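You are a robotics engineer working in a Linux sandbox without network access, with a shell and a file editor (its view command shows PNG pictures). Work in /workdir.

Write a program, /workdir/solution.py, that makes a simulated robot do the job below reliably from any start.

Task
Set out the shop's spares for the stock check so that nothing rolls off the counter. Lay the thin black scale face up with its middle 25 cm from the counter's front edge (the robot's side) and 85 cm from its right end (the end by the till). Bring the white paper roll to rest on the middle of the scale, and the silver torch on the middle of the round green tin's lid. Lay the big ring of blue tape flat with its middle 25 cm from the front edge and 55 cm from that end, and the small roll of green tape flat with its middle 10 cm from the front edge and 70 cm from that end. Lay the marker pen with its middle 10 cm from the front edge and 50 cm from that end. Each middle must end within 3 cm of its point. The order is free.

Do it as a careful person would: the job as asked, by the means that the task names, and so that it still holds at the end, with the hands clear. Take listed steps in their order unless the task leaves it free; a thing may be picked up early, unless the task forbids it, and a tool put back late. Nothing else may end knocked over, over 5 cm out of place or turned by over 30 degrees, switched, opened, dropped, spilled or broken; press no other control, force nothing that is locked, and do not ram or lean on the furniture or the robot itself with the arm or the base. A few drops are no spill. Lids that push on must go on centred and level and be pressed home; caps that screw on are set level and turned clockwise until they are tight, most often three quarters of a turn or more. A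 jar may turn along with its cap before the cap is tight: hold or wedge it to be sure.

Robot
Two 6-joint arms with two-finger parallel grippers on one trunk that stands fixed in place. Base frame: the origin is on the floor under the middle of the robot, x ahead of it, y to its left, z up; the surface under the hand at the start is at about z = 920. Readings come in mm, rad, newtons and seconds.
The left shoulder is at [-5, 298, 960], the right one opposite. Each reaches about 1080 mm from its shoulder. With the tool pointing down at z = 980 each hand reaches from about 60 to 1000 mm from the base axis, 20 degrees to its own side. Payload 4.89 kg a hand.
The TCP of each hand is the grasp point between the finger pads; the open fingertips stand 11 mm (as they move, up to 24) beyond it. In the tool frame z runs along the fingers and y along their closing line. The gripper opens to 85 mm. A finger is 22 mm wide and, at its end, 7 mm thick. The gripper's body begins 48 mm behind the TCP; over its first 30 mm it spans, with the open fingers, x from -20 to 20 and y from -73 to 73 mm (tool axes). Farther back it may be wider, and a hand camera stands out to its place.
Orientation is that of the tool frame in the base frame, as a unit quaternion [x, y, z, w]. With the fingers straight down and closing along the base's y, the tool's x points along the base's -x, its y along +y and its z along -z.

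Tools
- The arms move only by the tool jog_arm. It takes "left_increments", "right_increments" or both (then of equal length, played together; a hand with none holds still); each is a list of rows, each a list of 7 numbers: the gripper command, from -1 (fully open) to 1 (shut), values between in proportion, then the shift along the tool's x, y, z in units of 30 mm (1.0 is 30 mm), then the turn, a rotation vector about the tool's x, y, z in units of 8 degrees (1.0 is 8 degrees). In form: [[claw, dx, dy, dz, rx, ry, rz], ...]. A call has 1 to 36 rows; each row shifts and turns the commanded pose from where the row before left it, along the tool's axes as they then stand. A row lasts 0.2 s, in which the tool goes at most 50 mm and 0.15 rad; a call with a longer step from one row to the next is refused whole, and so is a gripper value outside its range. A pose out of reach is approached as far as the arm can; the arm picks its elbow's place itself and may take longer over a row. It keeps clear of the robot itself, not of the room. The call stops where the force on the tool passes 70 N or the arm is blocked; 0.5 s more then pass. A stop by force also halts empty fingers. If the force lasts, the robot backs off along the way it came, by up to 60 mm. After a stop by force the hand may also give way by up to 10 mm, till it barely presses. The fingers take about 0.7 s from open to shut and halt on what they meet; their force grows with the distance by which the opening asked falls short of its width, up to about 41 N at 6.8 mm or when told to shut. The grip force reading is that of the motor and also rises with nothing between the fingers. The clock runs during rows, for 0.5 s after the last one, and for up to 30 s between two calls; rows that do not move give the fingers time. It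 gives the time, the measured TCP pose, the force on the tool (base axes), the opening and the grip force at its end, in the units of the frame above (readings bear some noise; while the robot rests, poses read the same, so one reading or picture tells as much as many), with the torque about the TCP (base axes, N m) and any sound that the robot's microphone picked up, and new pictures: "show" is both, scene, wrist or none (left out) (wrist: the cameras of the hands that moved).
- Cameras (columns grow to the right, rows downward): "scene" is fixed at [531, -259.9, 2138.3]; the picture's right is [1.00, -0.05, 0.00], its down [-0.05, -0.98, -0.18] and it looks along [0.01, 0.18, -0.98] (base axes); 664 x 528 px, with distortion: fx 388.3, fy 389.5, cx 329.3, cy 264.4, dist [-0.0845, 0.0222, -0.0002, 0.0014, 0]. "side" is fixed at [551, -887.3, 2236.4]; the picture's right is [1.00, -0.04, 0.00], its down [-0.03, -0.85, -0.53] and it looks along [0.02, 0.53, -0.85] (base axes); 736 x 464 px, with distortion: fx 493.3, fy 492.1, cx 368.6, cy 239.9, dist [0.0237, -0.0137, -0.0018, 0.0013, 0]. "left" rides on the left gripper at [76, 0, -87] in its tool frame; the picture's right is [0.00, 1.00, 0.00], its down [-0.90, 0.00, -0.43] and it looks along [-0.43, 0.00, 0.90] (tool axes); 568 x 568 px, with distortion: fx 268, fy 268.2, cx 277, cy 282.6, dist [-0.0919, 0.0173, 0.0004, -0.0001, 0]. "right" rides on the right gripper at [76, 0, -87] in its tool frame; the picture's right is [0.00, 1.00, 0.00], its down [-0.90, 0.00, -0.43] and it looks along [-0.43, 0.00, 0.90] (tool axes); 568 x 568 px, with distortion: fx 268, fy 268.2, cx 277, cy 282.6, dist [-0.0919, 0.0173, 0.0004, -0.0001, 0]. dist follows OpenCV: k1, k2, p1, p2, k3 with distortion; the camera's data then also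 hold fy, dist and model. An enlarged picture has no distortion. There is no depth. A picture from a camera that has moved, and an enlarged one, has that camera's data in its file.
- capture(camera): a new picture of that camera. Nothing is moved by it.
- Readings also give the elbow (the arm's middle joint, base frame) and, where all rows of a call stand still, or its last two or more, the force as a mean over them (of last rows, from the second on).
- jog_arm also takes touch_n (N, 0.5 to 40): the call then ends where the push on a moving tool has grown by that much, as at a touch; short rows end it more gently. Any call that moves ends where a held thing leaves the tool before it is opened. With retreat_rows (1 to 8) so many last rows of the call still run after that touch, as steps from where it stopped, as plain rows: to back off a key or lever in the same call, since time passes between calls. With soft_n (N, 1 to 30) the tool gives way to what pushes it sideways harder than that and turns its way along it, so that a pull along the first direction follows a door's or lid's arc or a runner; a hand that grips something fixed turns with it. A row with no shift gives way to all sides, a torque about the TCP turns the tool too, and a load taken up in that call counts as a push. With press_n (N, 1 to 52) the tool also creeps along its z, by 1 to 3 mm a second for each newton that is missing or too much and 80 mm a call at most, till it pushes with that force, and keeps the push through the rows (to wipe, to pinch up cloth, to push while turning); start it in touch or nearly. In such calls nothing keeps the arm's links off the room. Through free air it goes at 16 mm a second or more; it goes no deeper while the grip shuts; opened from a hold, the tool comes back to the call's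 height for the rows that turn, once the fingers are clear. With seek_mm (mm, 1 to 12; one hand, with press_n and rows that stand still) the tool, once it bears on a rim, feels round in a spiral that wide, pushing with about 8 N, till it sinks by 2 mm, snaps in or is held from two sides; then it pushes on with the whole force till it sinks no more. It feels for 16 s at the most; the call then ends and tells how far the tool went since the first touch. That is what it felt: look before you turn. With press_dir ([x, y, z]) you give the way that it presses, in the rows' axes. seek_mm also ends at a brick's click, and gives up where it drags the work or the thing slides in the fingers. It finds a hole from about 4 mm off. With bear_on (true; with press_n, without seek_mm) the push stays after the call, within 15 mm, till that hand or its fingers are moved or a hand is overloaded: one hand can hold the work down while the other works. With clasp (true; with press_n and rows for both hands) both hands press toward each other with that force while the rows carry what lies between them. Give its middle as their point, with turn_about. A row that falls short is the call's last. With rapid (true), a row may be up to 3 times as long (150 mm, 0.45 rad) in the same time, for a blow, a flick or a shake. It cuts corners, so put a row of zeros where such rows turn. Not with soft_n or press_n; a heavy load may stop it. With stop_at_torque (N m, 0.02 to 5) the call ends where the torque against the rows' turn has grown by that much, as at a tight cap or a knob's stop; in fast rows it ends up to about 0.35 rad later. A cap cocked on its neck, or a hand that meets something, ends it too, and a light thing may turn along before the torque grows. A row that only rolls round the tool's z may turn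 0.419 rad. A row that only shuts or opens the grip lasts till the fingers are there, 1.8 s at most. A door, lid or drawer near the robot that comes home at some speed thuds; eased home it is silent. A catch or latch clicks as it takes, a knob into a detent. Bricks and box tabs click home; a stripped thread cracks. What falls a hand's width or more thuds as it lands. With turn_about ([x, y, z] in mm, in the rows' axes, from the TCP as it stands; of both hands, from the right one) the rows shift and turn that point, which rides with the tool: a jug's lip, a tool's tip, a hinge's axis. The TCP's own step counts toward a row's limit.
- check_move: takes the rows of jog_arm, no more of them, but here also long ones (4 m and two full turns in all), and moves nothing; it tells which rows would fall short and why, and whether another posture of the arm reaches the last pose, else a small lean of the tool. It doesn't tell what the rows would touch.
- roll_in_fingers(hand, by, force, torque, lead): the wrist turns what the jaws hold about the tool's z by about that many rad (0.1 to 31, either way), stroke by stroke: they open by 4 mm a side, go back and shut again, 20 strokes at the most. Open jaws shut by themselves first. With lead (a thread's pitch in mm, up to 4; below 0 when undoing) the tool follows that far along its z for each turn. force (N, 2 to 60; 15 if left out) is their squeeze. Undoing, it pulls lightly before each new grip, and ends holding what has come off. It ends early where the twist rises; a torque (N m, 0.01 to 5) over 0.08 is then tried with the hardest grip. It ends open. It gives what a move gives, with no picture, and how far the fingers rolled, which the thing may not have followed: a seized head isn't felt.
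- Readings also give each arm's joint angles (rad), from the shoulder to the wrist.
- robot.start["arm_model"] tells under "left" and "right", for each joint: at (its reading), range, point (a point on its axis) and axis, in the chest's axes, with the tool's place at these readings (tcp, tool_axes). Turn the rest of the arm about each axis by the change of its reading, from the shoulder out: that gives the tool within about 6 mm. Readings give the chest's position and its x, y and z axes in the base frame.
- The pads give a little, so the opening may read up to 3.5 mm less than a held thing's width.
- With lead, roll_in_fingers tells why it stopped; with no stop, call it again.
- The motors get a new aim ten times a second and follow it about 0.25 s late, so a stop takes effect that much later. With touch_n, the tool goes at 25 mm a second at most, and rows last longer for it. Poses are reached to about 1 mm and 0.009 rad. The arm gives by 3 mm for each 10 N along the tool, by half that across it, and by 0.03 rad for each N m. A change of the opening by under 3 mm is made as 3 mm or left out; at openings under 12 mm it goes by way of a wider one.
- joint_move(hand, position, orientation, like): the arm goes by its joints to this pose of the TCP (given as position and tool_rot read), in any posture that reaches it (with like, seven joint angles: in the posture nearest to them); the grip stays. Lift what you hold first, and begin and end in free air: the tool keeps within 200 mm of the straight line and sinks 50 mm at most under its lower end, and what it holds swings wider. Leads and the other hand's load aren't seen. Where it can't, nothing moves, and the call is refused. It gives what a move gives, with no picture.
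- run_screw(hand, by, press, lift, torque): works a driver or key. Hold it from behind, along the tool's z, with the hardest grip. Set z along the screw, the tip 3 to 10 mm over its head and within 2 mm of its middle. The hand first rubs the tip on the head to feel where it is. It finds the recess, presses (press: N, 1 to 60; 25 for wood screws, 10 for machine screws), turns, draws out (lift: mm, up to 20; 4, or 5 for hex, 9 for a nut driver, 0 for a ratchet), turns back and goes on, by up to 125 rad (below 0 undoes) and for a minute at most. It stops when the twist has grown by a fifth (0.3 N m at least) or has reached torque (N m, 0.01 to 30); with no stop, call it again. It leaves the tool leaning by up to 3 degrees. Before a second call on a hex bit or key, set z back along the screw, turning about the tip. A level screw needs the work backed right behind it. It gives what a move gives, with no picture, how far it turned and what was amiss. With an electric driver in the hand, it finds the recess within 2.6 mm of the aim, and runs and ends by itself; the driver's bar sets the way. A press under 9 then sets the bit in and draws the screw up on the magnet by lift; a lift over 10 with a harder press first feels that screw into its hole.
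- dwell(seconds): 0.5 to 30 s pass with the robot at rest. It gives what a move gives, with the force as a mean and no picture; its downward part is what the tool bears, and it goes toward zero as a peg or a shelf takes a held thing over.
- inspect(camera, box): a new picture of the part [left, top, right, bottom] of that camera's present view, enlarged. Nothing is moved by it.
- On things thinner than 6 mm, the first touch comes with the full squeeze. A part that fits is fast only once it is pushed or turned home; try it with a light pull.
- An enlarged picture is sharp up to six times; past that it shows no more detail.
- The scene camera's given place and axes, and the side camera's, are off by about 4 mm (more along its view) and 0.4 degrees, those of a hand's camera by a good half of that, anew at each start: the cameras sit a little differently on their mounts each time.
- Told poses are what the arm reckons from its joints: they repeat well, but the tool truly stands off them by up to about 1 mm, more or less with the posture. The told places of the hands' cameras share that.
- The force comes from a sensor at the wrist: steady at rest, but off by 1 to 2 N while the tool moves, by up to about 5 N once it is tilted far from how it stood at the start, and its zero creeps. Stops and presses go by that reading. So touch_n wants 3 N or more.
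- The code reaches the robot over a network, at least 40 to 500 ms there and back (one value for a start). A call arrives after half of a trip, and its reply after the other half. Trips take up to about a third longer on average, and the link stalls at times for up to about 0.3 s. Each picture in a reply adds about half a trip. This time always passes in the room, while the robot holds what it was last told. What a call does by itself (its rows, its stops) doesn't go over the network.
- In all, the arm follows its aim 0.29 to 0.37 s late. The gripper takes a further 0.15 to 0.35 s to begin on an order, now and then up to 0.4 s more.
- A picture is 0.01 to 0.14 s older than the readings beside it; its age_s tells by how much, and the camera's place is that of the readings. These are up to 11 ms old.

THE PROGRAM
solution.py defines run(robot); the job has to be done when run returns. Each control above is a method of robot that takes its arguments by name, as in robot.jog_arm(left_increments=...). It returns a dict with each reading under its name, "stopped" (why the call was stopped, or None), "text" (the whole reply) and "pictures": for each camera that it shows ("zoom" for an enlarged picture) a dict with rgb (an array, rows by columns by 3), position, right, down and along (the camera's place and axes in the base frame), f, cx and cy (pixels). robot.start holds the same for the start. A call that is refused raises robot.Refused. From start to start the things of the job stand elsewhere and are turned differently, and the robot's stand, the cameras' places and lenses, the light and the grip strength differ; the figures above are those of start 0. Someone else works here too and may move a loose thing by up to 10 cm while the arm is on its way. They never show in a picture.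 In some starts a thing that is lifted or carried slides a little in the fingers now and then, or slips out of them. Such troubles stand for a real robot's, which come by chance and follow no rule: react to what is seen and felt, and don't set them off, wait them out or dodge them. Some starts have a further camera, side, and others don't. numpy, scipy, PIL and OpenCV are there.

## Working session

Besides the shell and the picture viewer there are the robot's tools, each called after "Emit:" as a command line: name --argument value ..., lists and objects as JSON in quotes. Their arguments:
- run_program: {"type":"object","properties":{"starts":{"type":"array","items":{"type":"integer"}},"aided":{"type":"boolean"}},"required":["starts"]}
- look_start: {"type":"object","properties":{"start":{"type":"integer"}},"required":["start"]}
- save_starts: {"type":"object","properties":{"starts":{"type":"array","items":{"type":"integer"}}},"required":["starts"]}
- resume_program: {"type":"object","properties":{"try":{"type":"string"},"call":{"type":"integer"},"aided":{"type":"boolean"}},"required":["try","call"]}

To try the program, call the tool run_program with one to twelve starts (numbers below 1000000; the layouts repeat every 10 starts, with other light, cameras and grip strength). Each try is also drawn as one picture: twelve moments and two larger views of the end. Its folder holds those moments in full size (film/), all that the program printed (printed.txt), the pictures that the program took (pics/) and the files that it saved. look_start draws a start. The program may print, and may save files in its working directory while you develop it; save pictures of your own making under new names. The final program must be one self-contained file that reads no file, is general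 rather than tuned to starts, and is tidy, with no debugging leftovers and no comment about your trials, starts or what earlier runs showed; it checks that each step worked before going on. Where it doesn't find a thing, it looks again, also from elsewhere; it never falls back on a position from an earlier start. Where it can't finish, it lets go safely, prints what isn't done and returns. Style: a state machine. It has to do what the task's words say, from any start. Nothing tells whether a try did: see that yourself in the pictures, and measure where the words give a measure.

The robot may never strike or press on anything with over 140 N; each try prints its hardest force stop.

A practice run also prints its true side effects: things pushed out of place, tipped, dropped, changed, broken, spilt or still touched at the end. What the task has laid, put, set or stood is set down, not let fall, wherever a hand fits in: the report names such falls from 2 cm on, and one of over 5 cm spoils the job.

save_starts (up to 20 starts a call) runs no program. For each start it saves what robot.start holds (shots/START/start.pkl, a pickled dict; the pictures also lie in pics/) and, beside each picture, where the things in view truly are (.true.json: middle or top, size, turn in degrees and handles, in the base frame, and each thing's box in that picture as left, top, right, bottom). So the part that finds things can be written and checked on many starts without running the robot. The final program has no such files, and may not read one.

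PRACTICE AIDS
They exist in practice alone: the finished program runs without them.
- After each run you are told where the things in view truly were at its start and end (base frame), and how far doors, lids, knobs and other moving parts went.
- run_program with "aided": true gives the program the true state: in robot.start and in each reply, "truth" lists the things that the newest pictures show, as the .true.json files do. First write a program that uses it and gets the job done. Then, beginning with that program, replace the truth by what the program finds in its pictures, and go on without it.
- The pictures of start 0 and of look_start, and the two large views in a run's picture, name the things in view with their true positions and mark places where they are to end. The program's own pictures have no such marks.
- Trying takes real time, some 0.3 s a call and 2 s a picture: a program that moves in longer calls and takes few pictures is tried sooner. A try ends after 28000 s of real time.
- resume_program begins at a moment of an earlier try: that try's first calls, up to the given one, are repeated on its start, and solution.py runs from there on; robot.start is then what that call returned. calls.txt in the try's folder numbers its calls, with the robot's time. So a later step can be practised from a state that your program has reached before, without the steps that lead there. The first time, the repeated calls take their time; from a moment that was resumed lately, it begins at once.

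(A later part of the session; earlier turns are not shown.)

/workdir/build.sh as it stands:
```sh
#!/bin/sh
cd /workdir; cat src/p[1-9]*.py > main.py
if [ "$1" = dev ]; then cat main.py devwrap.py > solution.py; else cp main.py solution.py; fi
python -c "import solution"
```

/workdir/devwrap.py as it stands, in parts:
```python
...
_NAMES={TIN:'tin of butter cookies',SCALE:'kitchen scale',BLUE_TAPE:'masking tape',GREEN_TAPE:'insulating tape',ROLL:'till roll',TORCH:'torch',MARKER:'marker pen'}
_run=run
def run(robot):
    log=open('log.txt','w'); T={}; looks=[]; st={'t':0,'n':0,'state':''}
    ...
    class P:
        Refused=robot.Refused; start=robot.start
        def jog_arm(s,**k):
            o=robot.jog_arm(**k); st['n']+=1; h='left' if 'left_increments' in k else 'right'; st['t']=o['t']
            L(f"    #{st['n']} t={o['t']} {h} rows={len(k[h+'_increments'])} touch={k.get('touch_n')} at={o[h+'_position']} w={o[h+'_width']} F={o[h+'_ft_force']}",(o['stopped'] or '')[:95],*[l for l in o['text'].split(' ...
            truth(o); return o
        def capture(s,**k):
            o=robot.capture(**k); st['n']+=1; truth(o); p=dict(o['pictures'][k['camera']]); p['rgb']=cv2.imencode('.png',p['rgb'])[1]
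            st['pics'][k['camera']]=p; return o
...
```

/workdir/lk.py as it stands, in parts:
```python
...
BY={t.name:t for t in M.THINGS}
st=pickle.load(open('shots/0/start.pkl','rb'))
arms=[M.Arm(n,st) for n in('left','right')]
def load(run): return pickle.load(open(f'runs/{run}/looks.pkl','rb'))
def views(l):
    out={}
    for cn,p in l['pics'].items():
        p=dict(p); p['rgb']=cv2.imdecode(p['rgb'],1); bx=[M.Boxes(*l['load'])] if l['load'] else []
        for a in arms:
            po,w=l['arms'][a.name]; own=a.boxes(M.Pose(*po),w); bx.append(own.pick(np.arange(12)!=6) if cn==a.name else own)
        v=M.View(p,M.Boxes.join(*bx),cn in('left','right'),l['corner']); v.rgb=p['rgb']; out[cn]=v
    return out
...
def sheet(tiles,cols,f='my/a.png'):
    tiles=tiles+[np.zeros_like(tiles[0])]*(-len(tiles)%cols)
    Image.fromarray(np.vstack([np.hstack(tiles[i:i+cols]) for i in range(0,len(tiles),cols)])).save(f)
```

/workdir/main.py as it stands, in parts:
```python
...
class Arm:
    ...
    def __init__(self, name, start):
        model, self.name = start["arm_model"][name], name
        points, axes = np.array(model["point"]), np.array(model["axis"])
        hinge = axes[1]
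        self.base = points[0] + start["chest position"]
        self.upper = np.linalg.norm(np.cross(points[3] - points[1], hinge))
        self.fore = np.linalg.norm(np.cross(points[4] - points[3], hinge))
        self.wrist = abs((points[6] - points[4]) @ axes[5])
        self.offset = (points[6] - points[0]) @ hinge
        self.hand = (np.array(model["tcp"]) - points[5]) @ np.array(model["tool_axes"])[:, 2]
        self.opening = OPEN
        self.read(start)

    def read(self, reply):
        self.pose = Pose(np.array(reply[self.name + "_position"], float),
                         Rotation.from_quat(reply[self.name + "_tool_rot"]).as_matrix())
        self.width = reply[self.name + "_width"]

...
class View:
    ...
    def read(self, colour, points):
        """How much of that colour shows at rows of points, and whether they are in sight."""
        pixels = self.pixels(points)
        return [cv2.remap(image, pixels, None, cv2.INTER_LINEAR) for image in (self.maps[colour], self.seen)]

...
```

Emit:
run_program --starts '[41,24,36,50,51,52,53,54]' --aided true

```text
start 41: the program ran to its end; ended at 315 s after 153 calls; force stops 0; side effects: none; picture: runs/009_start41/film.png
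truly, at the start (base frame, mm): kitchen scale middle [588.0, -46.0, 929.0], turned -90.0 degrees; packing counter top [840.0, -25.0, 920.0], turned -90.0 degrees; till roll middle [664.0, -234.0, 953.0], turned 106.0 degrees; torch middle [484.0, 173.0, 942.0], turned -90.0 degrees; tin of butter cookies middle [760.0, 607.0, 959.0], turned 101.0 degrees; masking tape middle [569.0, -444.0, 932.0], turned 6.0 degrees; insulating tape middle [546.0, -273.0, 929.0], turned -9.0 degrees; marker pen middle [507.0, -698.0, 929.0], turned -90.0 degrees; kitchen scale tare button middle [502.0, -101.0, 939.0], slid to -0.0 (shut 0.0, open 2.0); stationery drawer middle [542.0, -15.0, 828.0], slid to 0.0 (shut 0.0, open 250.0); cleaning drawer middle [542.0, -470.0, 828.0], slid to 0.0 (shut 0.0, open 250.0)
truly, at the end (base frame, mm): kitchen scale middle [679.0, 60.0, 929.0], turned -90.0 degrees; packing counter top [840.0, -25.0, 920.0], turned -90.0 degrees; till roll middle [677.0, 62.0, 971.0], turned 106.0 degrees; torch middle [760.0, 609.0, 1020.0], turned -90.0 degrees; tin of butter cookies middle [760.0, 607.0, 959.0], turned 101.0 degrees; masking tape middle [681.0, -239.0, 932.0], turned 6.0 degrees; insulating tape middle [532.0, -89.0, 929.0], turned -9.0 degrees; marker pen middle [530.0, -289.0, 929.0], turned -90.0 degrees
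truly, parts that move: kitchen scale tare button slides from 0 (shut) to 2 (open) mm: -0 at the start, -0 to -0 on the way, -0 at the end; stationery drawer slides from 0 (shut) to 250 (open) mm: 0 at the start, 0 to 0 on the way, 0 at the end; cleaning drawer slides from 0 (shut) to 250 (open) mm: 0 at the start, 0 to 0 on the way, 0 at the end; spares drawer slides from 0 (shut) to 250 (open) mm: 0 at the start, 0 to 0 on the way, 0 at the end; stapler arm turns from 0 (shut) to 9 (open) degrees: -0 at the start, -0 to -0 on the way, -0 at the end
Done: all six things were seen on their points.
steps {'torch': 1, 'scale': 2, 'paper roll': 1, 'green tape': 1, 'blue tape': 1, 'marker pen': 1} t 313.9

start 24: the program ran to its end; ended at 328 s after 191 calls; force stops 0; side effects: cookie tin was pushed out of place; picture: runs/009_start24/film.png
truly, at the start (base frame, mm): kitchen scale middle [806.0, 46.0, 929.0], turned -90.0 degrees; packing counter top [890.0, -75.0, 920.0], turned -90.0 degrees; till roll middle [756.0, -261.0, 953.0], turned 134.0 degrees; torch middle [606.0, 345.0, 942.0], turned -90.0 degrees; tin of butter cookies middle [776.0, 386.0, 959.0], turned 63.0 degrees; masking tape middle [696.0, -430.0, 932.0], turned -95.0 degrees; insulating tape middle [573.0, -293.0, 929.0], turned -70.0 degrees; marker pen middle [781.0, -579.0, 929.0], turned -90.0 degrees
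truly, at the end (base frame, mm): kitchen scale middle [733.0, 13.0, 929.0], turned -91.0 degrees; packing counter top [890.0, -75.0, 920.0], turned -90.0 degrees; till roll middle [736.0, 11.0, 971.0], turned 134.0 degrees; torch middle [761.0, 476.0, 1020.0], turned -90.0 degrees; tin of butter cookies middle [758.0, 474.0, 959.0], turned 55.0 degrees; masking tape middle [731.0, -286.0, 932.0], turned -99.0 degrees; insulating tape middle [584.0, -134.0, 929.0], turned -77.0 degrees; marker pen middle [580.0, -339.0, 929.0], turned -90.0 degrees
truly, parts that move: cleaning drawer slides from 0 (shut) to 250 (open) mm: 0 at the start, 0 to 0 on the way, 0 at the end; spares drawer slides from 0 (shut) to 250 (open) mm: 0 at the start, 0 to 0 on the way, 0 at the end; kitchen scale tare button slides from 0 (shut) to 2 (open) mm: -0 at the start, -0 to -0 on the way, -0 at the end; stationery drawer slides from 0 (shut) to 250 (open) mm: 0 at the start, 0 to 0 on the way, 0 at the end; stapler arm turns from 0 (shut) to 9 (open) degrees: -0 at the start, -0 to -0 on the way, -0 at the end
CARRY: the tin is not where it was
CARRY: stopped in row 10 (right hand): the held thing left the tool; the commanded pose is now the measured one
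RECOVER: stopped in row 3 (right hand): the held thing left the tool; the commanded pose is now the measured one
Done: all six things were seen on their points.
steps {'torch': 2, 'scale': 2, 'paper roll': 1, 'green tape': 2, 'blue tape': 1, 'marker pen': 1} t 327.4

start 36: the program ran to its end; ended at 303 s after 168 calls; force stops 0; side effects: none; picture: runs/009_start36/film.png
truly, at the start (base frame, mm): kitchen scale middle [643.0, -235.0, 929.0], turned -90.0 degrees; packing counter top [890.0, -75.0, 920.0], turned -90.0 degrees; till roll middle [830.0, -241.0, 953.0], turned -8.0 degrees; torch middle [548.0, 249.0, 942.0], turned -90.0 degrees; tin of butter cookies middle [762.0, 310.0, 959.0], turned 162.0 degrees; masking tape middle [671.0, -546.0, 932.0], turned 92.0 degrees; insulating tape middle [549.0, -375.0, 929.0], turned -13.0 degrees; marker pen middle [773.0, -488.0, 929.0], turned -90.0 degrees; kitchen scale tare button middle [557.0, -290.0, 939.0], slid to -0.0 (shut 0.0, open 2.0); stationery drawer middle [592.0, -65.0, 828.0], slid to 0.0 (shut 0.0, open 250.0)
truly, at the end (base frame, mm): kitchen scale middle [730.0, 17.0, 929.0], turned -88.0 degrees; packing counter top [890.0, -75.0, 920.0], turned -90.0 degrees; till roll middle [735.0, 21.0, 971.0], turned 22.0 degrees; torch middle [762.0, 311.0, 1020.0], turned -90.0 degrees; tin of butter cookies middle [762.0, 310.0, 959.0], turned 162.0 degrees; masking tape middle [730.0, -286.0, 932.0], turned 87.0 degrees; insulating tape middle [585.0, -137.0, 929.0], turned -13.0 degrees; marker pen middle [579.0, -338.0, 929.0], turned -90.0 degrees
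truly, parts that move: kitchen scale tare button slides from 0 (shut) to 2 (open) mm: -0 at the start, -0 to -0 on the way, -0 at the end; stationery drawer slides from 0 (shut) to 250 (open) mm: 0 at the start, 0 to 0 on the way, 0 at the end; cleaning drawer slides from 0 (shut) to 250 (open) mm: 0 at the start, 0 to 0 on the way, 0 at the end; spares drawer slides from 0 (shut) to 250 (open) mm: 0 at the start, 0 to 0 on the way, 0 at the end; stapler arm turns from 0 (shut) to 9 (open) degrees: -0 at the start, -0 to -0 on the way, -0 at the end
CARRY: stopped in row 12 (right hand): the held thing left the tool; the commanded pose is now the measured one
Done: all six things were seen on their points.
steps {'torch': 1, 'scale': 2, 'paper roll': 1, 'green tape': 1, 'blue tape': 2, 'marker pen': 1} t 301.8

start 50: the program ran to its end; ended at 398 s after 200 calls; force stops 0; side effects: none; picture: runs/009_start50/film.png
truly, at the start (base frame, mm): kitchen scale middle [596.0, 65.0, 929.0], turned -90.0 degrees; packing counter top [840.0, 25.0, 920.0], turned -90.0 degrees; till roll middle [781.0, -73.0, 953.0], turned 145.0 degrees; torch middle [473.0, 270.0, 942.0], turned -90.0 degrees; tin of butter cookies middle [718.0, 376.0, 959.0], turned -41.0 degrees; masking tape middle [643.0, -385.0, 932.0], turned -121.0 degrees; insulating tape middle [525.0, -130.0, 929.0], turned 166.0 degrees; marker pen middle [681.0, -556.0, 929.0], turned -90.0 degrees; kitchen scale tare button middle [510.0, 10.0, 939.0], slid to -0.0 (shut 0.0, open 2.0); cleaning drawer middle [542.0, -420.0, 828.0], slid to 0.0 (shut 0.0, open 250.0); mug middle [830.0, -338.0, 967.0], turned -90.0 degrees; stationery drawer middle [542.0, 35.0, 828.0],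 slid to 0.0 (shut 0.0, open 250.0)
truly, at the end (base frame, mm): kitchen scale middle [672.0, 114.0, 929.0], turned -90.0 degrees; packing counter top [840.0, 25.0, 920.0], turned -90.0 degrees; till roll middle [674.0, 110.0, 971.0], turned 144.0 degrees; torch middle [719.0, 378.0, 1020.0], turned -90.0 degrees; tin of butter cookies middle [718.0, 376.0, 959.0], turned -41.0 degrees; masking tape middle [680.0, -188.0, 932.0], turned -121.0 degrees; insulating tape middle [531.0, -36.0, 929.0], turned 166.0 degrees; marker pen middle [529.0, -238.0, 929.0], turned -90.0 degrees
truly, parts that move: kitchen scale tare button slides from 0 (shut) to 2 (open) mm: -0 at the start, -0 to -0 on the way, -0 at the end; cleaning drawer slides from 0 (shut) to 250 (open) mm: 0 at the start, 0 to 0 on the way, 0 at the end; stationery drawer slides from 0 (shut) to 250 (open) mm: 0 at the start, 0 to 0 on the way, 0 at the end; spares drawer slides from 0 (shut) to 250 (open) mm: 0 at the start, 0 to 0 on the way, 0 at the end; stapler arm turns from 0 (shut) to 9 (open) degrees: -0 at the start, -0 to -0 on the way, -0 at the end
PUSH: the scale was hard to push
Done: all six things were seen on their points.
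steps {'torch': 1, 'scale': 3, 'paper roll': 3, 'green tape': 1, 'blue tape': 1, 'marker pen': 1} t 396.6

start 51: the program ran to its end; ended at 397 s after 178 calls; force stops 0; side effects: none; picture: runs/009_start51/film.png
truly, at the start (base frame, mm): kitchen scale middle [588.0, -46.0, 929.0], turned -90.0 degrees; packing counter top [840.0, -25.0, 920.0], turned -90.0 degrees; till roll middle [664.0, -234.0, 953.0], turned 106.0 degrees; torch middle [484.0, 173.0, 942.0], turned -90.0 degrees; tin of butter cookies middle [760.0, 607.0, 959.0], turned 101.0 degrees; masking tape middle [569.0, -444.0, 932.0], turned 6.0 degrees; insulating tape middle [546.0, -273.0, 929.0], turned -9.0 degrees; marker pen middle [507.0, -698.0, 929.0], turned -90.0 degrees; kitchen scale tare button middle [502.0, -101.0, 939.0], slid to -0.0 (shut 0.0, open 2.0); stationery drawer middle [542.0, -15.0, 828.0], slid to 0.0 (shut 0.0, open 250.0); cleaning drawer middle [542.0, -470.0, 828.0], slid to 0.0 (shut 0.0, open 250.0); mug middle [830.0, -388.0, 967.0], turned -90.0 degrees
truly, at the end (base frame, mm): kitchen scale middle [679.0, 66.0, 929.0], turned -91.0 degrees; packing counter top [840.0, -25.0, 920.0], turned -90.0 degrees; till roll middle [673.0, 67.0, 971.0], turned 106.0 degrees; torch middle [757.0, 609.0, 1018.0], turned -78.0 degrees; tin of butter cookies middle [760.0, 607.0, 959.0], turned 101.0 degrees; masking tape middle [680.0, -233.0, 932.0], turned 5.0 degrees; insulating tape middle [533.0, -82.0, 929.0], turned -9.0 degrees; marker pen middle [529.0, -283.0, 928.0], turned -91.0 degrees
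truly, parts that move: kitchen scale tare button slides from 0 (shut) to 2 (open) mm: -0 at the start, -0 to -0 on the way, -0 at the end; stationery drawer slides from 0 (shut) to 250 (open) mm: 0 at the start, 0 to 0 on the way, 0 at the end; cleaning drawer slides from 0 (shut) to 250 (open) mm: 0 at the start, 0 to 0 on the way, 0 at the end; spares drawer slides from 0 (shut) to 250 (open) mm: 0 at the start, 0 to 0 on the way, 0 at the end; stapler arm turns from 0 (shut) to 9 (open) degrees: -0 at the start, -0 to -0 on the way, -0 at the end
APPROACH: the torch has shifted by 74 mm
CARRY: stopped in row 23 (right hand): the held thing left the tool; the commanded pose is now the measured one
Done: all six things were seen on their points.
steps {'torch': 2, 'scale': 2, 'paper roll': 1, 'green tape': 1, 'blue tape': 1, 'marker pen': 2} t 394.8

start 52: the program ran to its end; ended at 294 s after 166 calls; force stops 0; side effects: none; picture: runs/009_start52/film.png
truly, at the start (base frame, mm): kitchen scale middle [589.0, 198.0, 929.0], turned -90.0 degrees; packing counter top [890.0, -25.0, 920.0], turned -90.0 degrees; till roll middle [712.0, -154.0, 953.0], turned -91.0 degrees; torch middle [528.0, 493.0, 942.0], turned -90.0 degrees; tin of butter cookies middle [781.0, 580.0, 959.0], turned -97.0 degrees; masking tape middle [682.0, -490.0, 932.0], turned 131.0 degrees; insulating tape middle [587.0, -252.0, 929.0], turned -167.0 degrees; marker pen middle [715.0, -662.0, 929.0], turned -90.0 degrees; kitchen scale tare button middle [503.0, 143.0, 939.0], slid to -0.0 (shut 0.0, open 2.0); stationery drawer middle [592.0, -15.0, 828.0], slid to 0.0 (shut 0.0, open 250.0)
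truly, at the end (base frame, mm): kitchen scale middle [730.0, 65.0, 929.0], turned -91.0 degrees; packing counter top [890.0, -25.0, 920.0], turned -90.0 degrees; till roll middle [728.0, 65.0, 971.0], turned -91.0 degrees; torch middle [780.0, 582.0, 1020.0], turned -90.0 degrees; tin of butter cookies middle [781.0, 580.0, 959.0], turned -97.0 degrees; masking tape middle [732.0, -238.0, 932.0], turned 130.0 degrees; insulating tape middle [582.0, -88.0, 929.0], turned -167.0 degrees; marker pen middle [580.0, -288.0, 929.0], turned -89.0 degrees
truly, parts that move: kitchen scale tare button slides from 0 (shut) to 2 (open) mm: -0 at the start, -0 to -0 on the way, -0 at the end; stationery drawer slides from 0 (shut) to 250 (open) mm: 0 at the start, 0 to 0 on the way, 0 at the end; cleaning drawer slides from 0 (shut) to 250 (open) mm: 0 at the start, 0 to 0 on the way, 0 at the end; spares drawer slides from 0 (shut) to 250 (open) mm: 0 at the start, 0 to 0 on the way, 0 at the end; stapler arm turns from 0 (shut) to 9 (open) degrees: -0 at the start, -0 to -0 on the way, -0 at the end
PUSH: the scale was hard to push
Done: all six things were seen on their points.
steps {'torch': 1, 'scale': 3, 'paper roll': 1, 'green tape': 1, 'blue tape': 1, 'marker pen': 1} t 293.6

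start 53: the program ran to its end; ended at 337 s after 151 calls; force stops 0; side effects: none; picture: runs/009_start53/film.png
truly, at the start (base frame, mm): kitchen scale middle [704.0, 193.0, 929.0], turned -90.0 degrees; packing counter top [890.0, -25.0, 920.0], turned -90.0 degrees; till roll middle [838.0, -181.0, 953.0], turned 108.0 degrees; torch middle [543.0, 171.0, 942.0], turned -90.0 degrees; tin of butter cookies middle [751.0, 620.0, 959.0], turned 89.0 degrees; masking tape middle [693.0, -304.0, 932.0], turned 32.0 degrees; insulating tape middle [570.0, -199.0, 929.0], turned 85.0 degrees; marker pen middle [515.0, -462.0, 929.0], turned -90.0 degrees; kitchen scale tare button middle [618.0, 138.0, 939.0], slid to -0.0 (shut 0.0, open 2.0); stationery drawer middle [592.0, -15.0, 828.0], slid to 0.0 (shut 0.0, open 250.0)
truly, at the end (base frame, mm): kitchen scale middle [728.0, 58.0, 929.0], turned -91.0 degrees; packing counter top [890.0, -25.0, 920.0], turned -90.0 degrees; till roll middle [730.0, 59.0, 971.0], turned 109.0 degrees; torch middle [753.0, 626.0, 1020.0], turned -90.0 degrees; tin of butter cookies middle [751.0, 620.0, 959.0], turned 89.0 degrees; masking tape middle [733.0, -242.0, 932.0], turned 32.0 degrees; insulating tape middle [584.0, -91.0, 929.0], turned 85.0 degrees; marker pen middle [581.0, -293.0, 929.0], turned -91.0 degrees
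truly, parts that move: kitchen scale tare button slides from 0 (shut) to 2 (open) mm: -0 at the start, -0 to -0 on the way, -0 at the end; stationery drawer slides from 0 (shut) to 250 (open) mm: 0 at the start, 0 to 0 on the way, 0 at the end; cleaning drawer slides from 0 (shut) to 250 (open) mm: 0 at the start, 0 to 0 on the way, 0 at the end; spares drawer slides from 0 (shut) to 250 (open) mm: 0 at the start, 0 to 0 on the way, 0 at the end; stapler arm turns from 0 (shut) to 9 (open) degrees: -0 at the start, -0 to -0 on the way, -0 at the end
Done: all six things were seen on their points.
steps {'torch': 1, 'scale': 2, 'paper roll': 1, 'green tape': 1, 'blue tape': 1, 'marker pen': 1} t 334.7

start 54: the program ran to its end; ended at 275 s after 152 calls; force stops 0; side effects: none; picture: runs/009_start54/film.png
truly, at the start (base frame, mm): kitchen scale middle [806.0, 46.0, 929.0], turned -90.0 degrees; packing counter top [890.0, -75.0, 920.0], turned -90.0 degrees; till roll middle [756.0, -261.0, 953.0], turned 134.0 degrees; torch middle [606.0, 345.0, 942.0], turned -90.0 degrees; tin of butter cookies middle [776.0, 386.0, 959.0], turned 63.0 degrees; masking tape middle [696.0, -430.0, 932.0], turned -95.0 degrees; insulating tape middle [573.0, -293.0, 929.0], turned -70.0 degrees; marker pen middle [781.0, -579.0, 929.0], turned -90.0 degrees; cleaning drawer middle [592.0, -520.0, 828.0], slid to 0.0 (shut 0.0, open 250.0); mug middle [880.0, -438.0, 967.0], turned -90.0 degrees
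truly, at the end (base frame, mm): kitchen scale middle [729.0, 12.0, 929.0], turned -90.0 degrees; packing counter top [890.0, -75.0, 920.0], turned -90.0 degrees; till roll middle [730.0, 13.0, 971.0], turned 134.0 degrees; torch middle [778.0, 386.0, 1020.0], turned -150.0 degrees; tin of butter cookies middle [776.0, 386.0, 959.0], turned 63.0 degrees; masking tape middle [728.0, -290.0, 932.0], turned -97.0 degrees; insulating tape middle [579.0, -140.0, 929.0], turned -70.0 degrees; marker pen middle [576.0, -341.0, 929.0], turned -91.0 degrees
truly, parts that move: cleaning drawer slides from 0 (shut) to 250 (open) mm: 0 at the start, 0 to 0 on the way, 0 at the end; spares drawer slides from 0 (shut) to 250 (open) mm: 0 at the start, 0 to 0 on the way, 0 at the end; kitchen scale tare button slides from 0 (shut) to 2 (open) mm: -0 at the start, -0 to -0 on the way, -0 at the end; stationery drawer slides from 0 (shut) to 250 (open) mm: 0 at the start, 0 to 0 on the way, 0 at the end; stapler arm turns from 0 (shut) to 9 (open) degrees: -0 at the start, -0 to -0 on the way, -0 at the end
Done: all six things were seen on their points.
steps {'torch': 1, 'scale': 2, 'paper roll': 1, 'green tape': 1, 'blue tape': 1, 'marker pen': 1} t 273.9
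```

```bash
cd /workdir; python slide.py '009_*'; F='score [01]\.[0-9]* close False'; grep -v "$F" runs/009_start24/log.txt | sed -n '/^GRASP torch/,/^SURVEY/p' | head -32 | cut -c1-170; echo ....; grep -v "$F" runs/009_start24/log.txt | grep -B3 -A10 "row 10 (right" | head -14 | cut -c1-170; for s in 50 52; do echo == $s; grep -B14 "hard to push" runs/009_start$s/log.txt | cut -c1-170; done
```

```text
009_start24 green tape: dz 20 tilt 0 w 60.9->0.0 dt 3.1 z 962 OUT
009_start36 blue tape: dz 50 tilt 0 w 19.5->0.0 dt 3.0 z 996 OUT
009_start41 
009_start50 
009_start51 torch: dz -0 tilt 72 w 29.7->29.7 dt 8.4 z 1054; torch: dz 0 tilt 67 w 29.7->29.7 dt 11.3 z 1056; marker pen: dz 18 tilt 36 w 16.8->0.0 dt 5.5 z 963 OUT; marker pen: dz -0 tilt 33 w 16.8->16.8 dt 1.8 z 963
009_start52 
009_start53 
009_start54 
GRASP torch
    #17 t=36.8 left rows=3 touch=None at=[608.5, 315.8, 1001.5] w=56.4 F=[-0.2, 0.0, 0.8] 
    #18 t=39.9 left rows=12 touch=4.0 at=[608.7, 326.4, 947.6] w=56.4 F=[-0.3, 0.0, 0.6] 
    #19 look 5 ['left']
      torch: [607.31, 344.55, 4.69] on None score 0.88 close True err [1.3, -0.5] 0.2s
    #20 t=41.9 left rows=3 touch=None at=[608.6, 326.3, 947.9] w=29.6 F=[0.2, -0.1, 0.8] 
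        ~ torch [606.0, 345.0, 942.0] -> [609.0, 345.0, 942.0] yaw -91.0 tilt 0
CARRY torch
    #21 t=46.1 left rows=17 touch=None at=[764.9, 377.6, 1058.1] w=29.6 F=[-0.4, 0.0, -1.7] 
        ~ torch [609.0, 345.0, 942.0] -> [781.0, 386.0, 1052.0] yaw -149.0 tilt 0
        ~ tin of butter cookies [733.0, 463.0, 959.0] -> [758.0, 474.0, 959.0] yaw 55.0 tilt 0
    #22 look 6 ['left']
  !! Setback('the tin is not where it was')
RECOVER torch
CARRY torch
    #23 t=58.5 left rows=18 touch=10.0 at=[607.9, 327.6, 964.0] w=29.6 F=[0.1, 0.0, -1.5] 
        ~ torch [781.0, 386.0, 1052.0] -> [608.0, 346.0, 958.0] yaw -91.0 tilt 1
SET_DOWN torch
    #24 t=59.6 left rows=2 touch=None at=[608.3, 326.8, 964.6] w=29.6 F=[0.1, 0.6, -1.7] 
    #25 t=62.9 left rows=21 touch=3.0 at=[608.7, 327.0, 948.7] w=29.6 F=[-0.2, 0.1, -1.8] stopped in row 13 (left hand): the force on the tool changed by as much as was a
        ~ torch [608.0, 345.0, 959.0] -> [609.0, 345.0, 943.0] yaw -90.0 tilt 1
    #26 t=64.6 left rows=3 touch=None at=[608.7, 327.0, 948.5] w=34.7 F=[-0.2, -0.1, 0.2] 
    #27 t=66.3 left rows=3 touch=None at=[608.7, 327.0, 948.5] w=55.8 F=[-0.2, -0.2, 0.3] 
    #28 t=68.4 left rows=7 touch=None at=[608.1, 312.9, 1017.5] w=55.8 F=[-0.2, 0.3, -0.3] 
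    #29 t=70.3 left rows=6 touch=None at=[608.5, 313.1, 1109.6] w=55.8 F=[-0.2, 0.0, -0.4] 
    #30 look 7 ['left']
      torch: [612.92, 344.24, 4.72] on None score 0.98 close True err [3.9, -1.8] 0.0s
SURVEY 
GRASP torch
    #40 t=84.5 left rows=3 touch=None at=[610.4, 344.9, 1000.8] w=55.8 F=[-0.1, -0.3, 0.5] 
    #41 t=87.6 left rows=12 touch=4.0 at=[610.9, 344.9, 945.4] w=55.8 F=[0.0, -0.1, 0.4] 
    #42 look 11 ['left']
....
      green tape: [567.66, -293.89, 0.0] on None score 1.11 close True err [-5.3, -0.9] 0.0s
    #121 t=216.7 right rows=3 touch=None at=[569.1, -293.2, 942.6] w=60.9 F=[-0.1, 0.1, -0.2] 
CARRY green tape
    #122 t=219.8 right rows=10 touch=None at=[581.2, -134.5, 962.1] w=0.0 F=[-0.6, 0.8, 6.3] stopped in row 10 (right hand): the held thing left the tool; the commanded p
        ~ insulating tape [573.0, -293.0, 930.0] -> [584.0, -161.0, 929.0] yaw -76.0 tilt 0
  !! Setback('stopped in row 10 (right hand): the held thing left the tool; the commanded pose is now the measured one')
RECOVER green tape
    #123 t=220.8 right rows=9 touch=None at=[580.6, -135.4, 1004.5] w=0.0 F=[0.2, 0.2, -0.5] stopped in row 3 (right hand): the held thing left the tool; the commanded po
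  !! Setback('stopped in row 3 (right hand): the held thing left the tool; the commanded pose is now the measured one')
RECOVER green tape
    #124 t=222.9 right rows=7 touch=None at=[579.9, -135.6, 1119.9] w=0.0 F=[-0.3, 1.1, -0.5] 
SURVEY 
    #125 t=226.2 right rows=13 touch=None at=[579.8, -415.6, 1379.8] w=0.0 F=[0.6, 0.7, -0.4] 
    #128 look 34 ['scene', 'left', 'right']
== 50
    #52 t=110.3 left rows=14 touch=None at=[592.6, 115.3, 1117.2] w=85.2 F=[-0.4, 0.3, 0.5] 
    #53 look 14 ['left']
      scale: [592.06, 111.5, 0.01] on None score 1.02 close True err [-2.9, -1.5] 0.0s
    #54 t=113.4 left rows=8 touch=None at=[457.1, 111.0, 1005.8] w=85.2 F=[-0.2, -0.4, -0.7] 
    #55 look 15 ['left']
      scale: [592.06, 111.5, 0.01] on None score 1.02 close True err [-2.9, -1.5] 0.0s
PUSH scale
    #56 t=115.9 left rows=5 touch=None at=[456.7, 110.2, 960.7] w=85.2 F=[0.4, -0.3, -0.6] 
    #57 look 16 ['left']
      scale: [592.06, 111.5, 0.01] on None score 1.02 close True err [-2.9, -1.5] 0.1s
    #58 t=118.9 left rows=7 touch=4.0 at=[457.7, 110.9, 935.2] w=85.2 F=[0.1, -0.2, -0.6] 
    #59 t=123.9 left rows=22 touch=20.0 at=[546.9, 112.2, 935.3] w=85.2 F=[0.7, -0.3, -0.9] stopped in row 21 (left hand): the force on the tool changed by as much as was
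        ~ kitchen scale [595.0, 113.0, 929.0] -> [672.0, 114.0, 929.0] yaw -90.0 tilt 0
    #60 t=125.4 left rows=3 touch=None at=[538.3, 112.1, 935.5] w=85.2 F=[0.2, -1.2, -1.3] 
  !! Setback('the scale was hard to push')
== 52
    #34 t=74.4 left rows=11 touch=None at=[587.6, 196.0, 1117.4] w=85.0 F=[-0.2, 0.3, 0.0] 
    #35 look 9 ['left']
      scale: [587.82, 199.41, -0.0] on None score 0.87 close True err [-1.2, 1.4] 0.2s
    #36 t=77.2 left rows=8 touch=None at=[452.7, 200.6, 1005.2] w=85.0 F=[0.0, -0.1, 0.5] 
    #37 look 10 ['left']
      scale: [587.82, 199.41, -0.0] on None score 0.87 close True err [-1.2, 1.4] 0.0s
PUSH scale
    #38 t=78.9 left rows=4 touch=None at=[452.3, 199.8, 960.2] w=85.0 F=[0.2, -0.5, 0.2] 
    #39 look 11 ['left']
      scale: [587.82, 199.41, -0.0] on None score 0.87 close True err [-1.2, 1.4] 0.0s
    #40 t=81.0 left rows=6 touch=4.0 at=[453.3, 199.4, 935.5] w=85.0 F=[0.2, -0.5, -0.6] 
    #41 t=84.0 left rows=33 touch=20.0 at=[500.6, 198.9, 935.4] w=85.0 F=[0.7, -0.5, -0.2] stopped in row 12 (left hand): the force on the tool changed by as much as was 
        ~ kitchen scale [589.0, 198.0, 929.0] -> [628.0, 197.0, 929.0] yaw -90.0 tilt 0
    #42 t=85.6 left rows=4 touch=None at=[492.2, 199.1, 935.4] w=85.0 F=[0.2, 0.0, 0.2] 
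  !! Setback('the scale was hard to push')
```

```bash
cd /workdir; sed -n 1,32p runs/009_start24/log.txt | grep -n "~\|^[A-Z]\|#1[2-9]" | cut -c1-170; echo; grep -v 'score [01]\.[0-9]* close False' runs/009_start51/log.txt | sed -n '/^GRASP torch/,/^SURVEY/p' | cut -c1-170; grep "~\|^[A-Z]" runs/009_start51/log.txt | grep -B1 "torch \[" | tail -5 | cut -c1-150; echo; grep -v 'close False' runs/009_start50/log.txt | grep -A200 "^SET_DOWN paper" | grep "roll\|scale" | cut -c1-170 | head -40
```

```text
1:FIND_COUNTER 
8:SURVEY 
19:CHOOSE 
21:APPROACH torch
22:    #12 t=29.3 left rows=3 touch=None at=[582.7, 314.4, 1380.3] w=56.4 F=[0.3, 0.5, 0.1] 
23:    #13 t=33.2 left rows=16 touch=None at=[606.5, 313.4, 1108.6] w=56.4 F=[-0.2, -0.1, 0.7] 
24:    #14 look 3 ['left']
26:    #15 t=35.3 left rows=6 touch=None at=[610.8, 313.4, 1016.5] w=56.4 F=[0.1, -0.1, 0.9] 
27:        ~ tin of butter cookies [776.0, 386.0, 959.0] -> [733.0, 463.0, 959.0] yaw 61.0 tilt 0
28:    #16 look 4 ['left']
30:GRASP torch
31:    #17 t=36.8 left rows=3 touch=None at=[608.5, 315.8, 1001.5] w=56.4 F=[-0.2, 0.0, 0.8] 
32:    #18 t=39.9 left rows=12 touch=4.0 at=[608.7, 326.4, 947.6] w=56.4 F=[-0.3, 0.0, 0.6] 

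GRASP torch
    #27 t=58.8 left rows=3 touch=None at=[552.5, 182.0, 1000.7] w=56.3 F=[0.2, 0.1, -0.6] 
    #28 t=62.2 left rows=12 touch=4.0 at=[552.9, 182.0, 946.6] w=56.3 F=[0.3, 0.0, 0.1] 
    #29 look 8 ['left']
      torch: [553.08, 182.38, 4.87] on None score 1.11 close True err [3.1, 1.4] 0.0s
    #30 t=65.0 left rows=3 touch=None at=[553.0, 182.0, 946.8] w=29.7 F=[0.5, -0.1, 0.7] 
CARRY torch
    #31 t=73.4 left rows=36 touch=None at=[813.8, 481.1, 1054.5] w=29.7 F=[0.0, -0.7, -2.6] 
        ~ torch [550.0, 181.0, 940.0] -> [811.0, 480.0, 1048.0] yaw -77.0 tilt 72
    #32 t=76.3 left rows=10 touch=None at=[756.6, 605.1, 1056.0] w=29.7 F=[0.2, -0.7, -2.4] 
        ~ torch [811.0, 480.0, 1048.0] -> [754.0, 604.0, 1049.0] yaw -77.0 tilt 67
    #33 look 9 ['left']
      tin: [760.27, 609.22, 0.0] on None score 1.09 close True err [0.3, 2.2] 0.0s
SET_DOWN torch
    #34 t=78.3 left rows=2 touch=None at=[760.2, 609.3, 1055.9] w=29.7 F=[-0.1, -0.2, -2.2] 
        ~ torch [754.0, 604.0, 1049.0] -> [757.0, 608.0, 1049.0] yaw -77.0 tilt 67
    #35 t=83.6 left rows=31 touch=3.0 at=[760.4, 609.6, 1027.3] w=29.7 F=[0.3, 0.0, -1.6] stopped in row 22 (left hand): the force on the tool changed by as much as was a
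        ~ torch [757.0, 608.0, 1049.0] -> [758.0, 608.0, 1020.0] yaw -77.0 tilt 67
    #36 t=85.4 left rows=3 touch=None at=[760.4, 609.6, 1027.5] w=34.4 F=[0.4, -0.2, 0.3] 
        ~ torch [758.0, 608.0, 1020.0] -> [757.0, 609.0, 1018.0] yaw -78.0 tilt 72
    #37 t=87.3 left rows=3 touch=None at=[760.4, 609.6, 1027.5] w=56.3 F=[0.2, -0.1, 0.5] 
    #38 t=89.7 left rows=7 touch=None at=[760.4, 609.1, 1097.6] w=56.3 F=[-0.2, -0.1, 0.0] 
    #39 t=91.9 left rows=6 touch=None at=[760.0, 609.1, 1190.4] w=56.3 F=[0.2, 0.1, -0.4] 
    #40 look 10 ['left']
      tin: [759.3, 610.2, 0.0] on None score 0.93 close True err [-0.7, 3.2] 0.0s
      torch: [755.86, 611.73, 4.89] on tin score 1.04 close True err [-1.1, 2.7] 0.0s
SURVEY 
        ~ torch [811.0, 480.0, 1048.0] -> [754.0, 604.0, 1049.0] yaw -77.0 tilt 67
SET_DOWN torch
        ~ torch [754.0, 604.0, 1049.0] -> [757.0, 608.0, 1049.0] yaw -77.0 tilt 67
        ~ torch [757.0, 608.0, 1049.0] -> [758.0, 608.0, 1020.0] yaw -77.0 tilt 67
        ~ torch [758.0, 608.0, 1020.0] -> [757.0, 609.0, 1018.0] yaw -78.0 tilt 72

SET_DOWN paper roll
        ~ till roll [671.0, 110.0, 1003.0] -> [673.0, 109.0, 1002.0] yaw 145.0 tilt 0
        ~ till roll [673.0, 109.0, 1002.0] -> [674.0, 109.0, 971.0] yaw 144.0 tilt 0
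      scale: [667.63, 113.53, 0.01] on None score 1.05 close True err [-4.4, -0.5] 0.0s
      paper roll: [670.01, 108.79, 2.52] on scale score 1.11 close True err [-4.0, -0.2] 0.0s
      scale: [667.63, 113.53, 0.01] on None score 1.05 close True err [-4.4, -0.5] 0.0s
      paper roll: [670.01, 108.79, 2.52] on scale score 1.11 close True err [-4.0, -0.2] 0.0s
  step paper roll left [839.7  -37.41   2.52] None lean 0.20
APPROACH paper roll
      scale: [667.59, 114.08, 0.0] on None score 1.05 close True err [-4.4, 0.1] 0.0s
      paper roll: [669.96, 108.55, 2.52] on scale score 1.11 close True err [-4.0, -0.4] 0.0s
      scale: [670.03, 112.06, 0.0] on None score 0.73 close True err [-2.0, -1.9] 0.3s
      paper roll: [670.18, 108.54, 2.52] on scale score 1.05 close True err [-3.8, -0.5] 0.0s
GRASP paper roll
      scale: [672.79, 112.18, -0.02] on None score 0.60 close True err [0.8, -1.8] 0.3s
      paper roll: [670.18, 108.54, 2.52] on scale score 1.05 close True err [-3.8, -0.5] 0.2s
        ~ till roll [674.0, 109.0, 971.0] -> [672.0, 107.0, 971.0] yaw 145.0 tilt 0
CARRY paper roll
        ~ till roll [672.0, 107.0, 971.0] -> [841.0, -39.0, 969.0] yaw 144.0 tilt 1
SET_DOWN paper roll
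        ~ till roll [842.0, -39.0, 969.0] -> [842.0, -39.0, 953.0] yaw 144.0 tilt 0
      paper roll: [838.72, -39.74, 2.52] on None score 1.11 close True err [-3.3, -0.7] 0.0s
      scale: [672.79, 112.18, -0.02] on None score 0.60 close True err [0.8, -1.8] 0.0s
      paper roll: [838.72, -39.74, 2.52] on None score 1.11 close True err [-3.3, -0.7] 0.0s
  step paper roll left [672.79 112.18   2.52] None lean 0.20
APPROACH paper roll
      paper roll: [838.69, -39.72, 2.52] on None score 1.11 close True err [-3.3, -0.7] 0.0s
      paper roll: [838.64, -39.6, 2.52] on None score 1.08 close True err [-3.4, -0.6] 0.0s
GRASP paper roll
      paper roll: [838.64, -39.6, 2.52] on None score 1.08 close True err [-3.4, -0.6] 0.1s
        ~ till roll [842.0, -39.0, 953.0] -> [841.0, -41.0, 953.0] yaw 144.0 tilt 0
CARRY paper roll
        ~ till roll [841.0, -41.0, 953.0] -> [675.0, 112.0, 1004.0] yaw 144.0 tilt 1
      scale: [671.89, 110.57, 0.01] on None score 0.77 close True err [-0.1, -3.4] 0.1s
SET_DOWN paper roll
        ~ till roll [674.0, 111.0, 1003.0] -> [674.0, 109.0, 1003.0] yaw 144.0 tilt 0
        ~ till roll [674.0, 109.0, 1003.0] -> [673.0, 110.0, 971.0] yaw 144.0 tilt 1
      scale: [668.06, 114.19, 0.01] on None score 1.07 close True err [-3.9, 0.2] 0.0s
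      paper roll: [670.16, 109.09, 2.52] on scale score 1.11 close True err [-3.8, -0.9] 0.0s
      scale: [668.06, 114.19, 0.01] on None score 1.07 close True err [-3.9, 0.2] 0.0s
```

```bash
cd /workdir; grep -n "~ tin" runs/00[5-9]_*/log.txt | cut -c1-150; python - <<'E'
from lk import *
L=load('009_start24'); T=[]
for i in (3,4,5,6):
    for cn,v in views(L[i]).items(): T.append(cv2.resize(v.rgb,(320,320)))
sheet(T,4)
E
grep -h "#1[3-7] " runs/006_start24/log.txt | cut -c1-120; head -c 1500 runs/009_start24/calls.txt | tail -c 700; ls runs/009_start24
```

```text
runs/007_start34/log.txt:45:        ~ tin of butter cookies [776.0, 386.0, 959.0] -> [773.0, 385.0, 959.0] yaw 62.0 tilt 0
runs/008_start41/log.txt:39:        ~ tin of butter cookies [760.0, 607.0, 959.0] -> [785.0, 628.0, 959.0] yaw 106.0 tilt 0
runs/008_start41/log.txt:42:        ~ tin of butter cookies [785.0, 628.0, 959.0] -> [812.0, 648.0, 959.0] yaw 110.0 tilt 0
runs/008_start41/log.txt:83:        ~ tin of butter cookies [812.0, 649.0, 959.0] -> [836.0, 664.0, 959.0] yaw 119.0 tilt 0
runs/009_start24/log.txt:27:        ~ tin of butter cookies [776.0, 386.0, 959.0] -> [733.0, 463.0, 959.0] yaw 61.0 tilt 0
runs/009_start24/log.txt:40:        ~ tin of butter cookies [733.0, 463.0, 959.0] -> [758.0, 474.0, 959.0] yaw 55.0 tilt 0
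    #13 t=25.6 left rows=3 touch=None at=[582.4, 314.6, 1380.4] w=56.4 F=[0.2, 0.1, 0.3] 
    #14 t=29.6 left rows=16 touch=None at=[609.0, 285.3, 1101.4] w=56.4 F=[-0.3, 0.2, 0.5] 
    #15 look 3 ['left']
    #16 t=31.8 left rows=6 touch=None at=[611.0, 301.6, 1014.1] w=56.4 F=[0.0, 0.0, 0.8] 
    #17 look 4 ['left']
.8 s jog_arm
47 101.2 s jog_arm
48 102.9 s jog_arm
49 104.8 s jog_arm
50 106.9 s jog_arm
51 108.8 s jog_arm
52 108.8 s capture
53 113.0 s jog_arm
54 113.0 s capture
55 113.2 s capture
56 113.3 s capture
57 115.9 s jog_arm
58 119.5 s jog_arm
59 119.5 s capture
60 122.1 s jog_arm
61 122.2 s capture
62 123.8 s jog_arm
63 123.9 s capture
64 125.9 s jog_arm
65 130.4 s jog_arm
66 131.7 s jog_arm
67 133.4 s jog_arm
68 135.9 s jog_arm
69 135.9 s capture
70 139.4 s jog_arm
71 139.4 s capture
72 139.6 s capture
73 139.8 s capture
74 141.6 s jog_arm
75 145.6 s jog_arm
76 145.6 s capture
77 147.8 s jog_arm
78 147.9 s capture
79 149.7 s jog_arm
80 149.8 s capture
81 152.1 s jog_arm
82 154.9 s jog_arm
83 calls.txt
film
film.png
log.txt
looks.pkl
pics
printed.txt
solution.py
```

View /workdir/my/a.png

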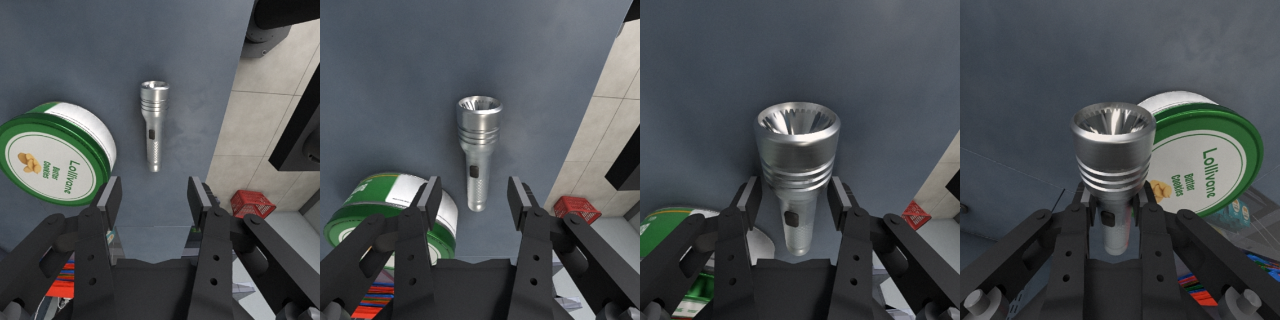

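```bash
cd /workdir; printf 'def run(robot):\n    robot.dwell(seconds=1)\n' > solution.py
```

```text
(no output)
```

Emit:
resume_program --try "009_start24" --call 17

```text
start 24: the program ran to its end; ended at 38 s after 1 calls; force stops 0; side effects: none; picture: runs/010_start24/film.png
truly, at the start (base frame, mm): kitchen scale middle [806.0, 46.0, 929.0], turned -90.0 degrees; packing counter top [890.0, -75.0, 920.0], turned -90.0 degrees; till roll middle [756.0, -261.0, 953.0], turned 134.0 degrees; torch middle [606.0, 345.0, 942.0], turned -90.0 degrees; tin of butter cookies middle [776.0, 386.0, 959.0], turned 63.0 degrees; masking tape middle [696.0, -430.0, 932.0], turned -95.0 degrees; insulating tape middle [573.0, -293.0, 929.0], turned -70.0 degrees; marker pen middle [781.0, -579.0, 929.0], turned -90.0 degrees
truly, at the end (base frame, mm): kitchen scale middle [806.0, 46.0, 929.0], turned -90.0 degrees; packing counter top [890.0, -75.0, 920.0], turned -90.0 degrees; till roll middle [756.0, -261.0, 953.0], turned 134.0 degrees; torch middle [606.0, 345.0, 942.0], turned -90.0 degrees; tin of butter cookies middle [733.0, 463.0, 959.0], turned 61.0 degrees; masking tape middle [696.0, -430.0, 932.0], turned -95.0 degrees; insulating tape middle [573.0, -293.0, 929.0], turned -70.0 degrees; marker pen middle [781.0, -579.0, 929.0], turned -90.0 degrees; spares drawer middle [592.0, 390.0, 828.0], slid to 0.0 (shut 0.0, open 250.0); kitchen scale tare button middle [720.0, -9.0, 939.0], slid to -0.0 (shut 0.0, open 2.0); stationery drawer middle [592.0, -65.0, 828.0], slid to 0.0 (shut 0.0, open 250.0)
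truly, parts that move: cleaning drawer slides from 0 (shut) to 250 (open) mm: 0 at the start, 0 to 0 on the way, 0 at the end; spares drawer slides from 0 (shut) to 250 (open) mm: 0 at the start, 0 to 0 on the way, 0 at the end; kitchen scale tare button slides from 0 (shut) to 2 (open) mm: -0 at the start, -0 to -0 on the way, -0 at the end; stationery drawer slides from 0 (shut) to 250 (open) mm: 0 at the start, 0 to 0 on the way, 0 at the end
```

```bash
cd /workdir; ./build.sh dev
```

```text
(no output)
```

```bash
cd /workdir; python - <<'E'
import pickle,json
st=pickle.load(open('shots/0/start.pkl','rb'))
s=open('devwrap.py').read()
s=s.replace("_run=run\n","_run=run\n_MODEL="+repr(json.loads(json.dumps(st['arm_model'],default=lambda a:a.tolist())))+"\n")
s=s.replace("start=robot.start\n","start={'arm_model':_MODEL,'chest position':[0,0,960.],**robot.start}\n")
open('devwrap.py','w').write(s)
E
./build.sh dev
```

```text
(no output)
```

Emit:
resume_program --try "009_start24" --call 17 --aided true

```text
start 24: the program ran to its end; ended at 286 s after 152 calls; force stops 0; side effects: none; picture: runs/011_start24/film.png
truly, at the start (base frame, mm): kitchen scale middle [806.0, 46.0, 929.0], turned -90.0 degrees; packing counter top [890.0, -75.0, 920.0], turned -90.0 degrees; till roll middle [756.0, -261.0, 953.0], turned 134.0 degrees; torch middle [606.0, 345.0, 942.0], turned -90.0 degrees; tin of butter cookies middle [776.0, 386.0, 959.0], turned 63.0 degrees; masking tape middle [696.0, -430.0, 932.0], turned -95.0 degrees; insulating tape middle [573.0, -293.0, 929.0], turned -70.0 degrees; marker pen middle [781.0, -579.0, 929.0], turned -90.0 degrees
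truly, at the end (base frame, mm): kitchen scale middle [734.0, 13.0, 929.0], turned -91.0 degrees; packing counter top [890.0, -75.0, 920.0], turned -90.0 degrees; till roll middle [738.0, 14.0, 971.0], turned 134.0 degrees; torch middle [735.0, 466.0, 1020.0], turned -90.0 degrees; tin of butter cookies middle [733.0, 463.0, 959.0], turned 61.0 degrees; masking tape middle [732.0, -286.0, 932.0], turned -99.0 degrees; insulating tape middle [585.0, -136.0, 929.0], turned -73.0 degrees; marker pen middle [579.0, -340.0, 929.0], turned -91.0 degrees
truly, parts that move: kitchen scale tare button slides from 0 (shut) to 2 (open) mm: -0 at the start, -0 to -0 on the way, -0 at the end; stationery drawer slides from 0 (shut) to 250 (open) mm: 0 at the start, 0 to 0 on the way, 0 at the end; cleaning drawer slides from 0 (shut) to 250 (open) mm: 0 at the start, 0 to 0 on the way, 0 at the end; spares drawer slides from 0 (shut) to 250 (open) mm: 0 at the start, 0 to 0 on the way, 0 at the end; stapler arm turns from 0 (shut) to 9 (open) degrees: -0 at the start, -0 to -0 on the way, -0 at the end
Done: all six things were seen on their points.
steps {'torch': 1, 'scale': 2, 'paper roll': 1, 'green tape': 1, 'blue tape': 1, 'marker pen': 1} t 285.3
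```

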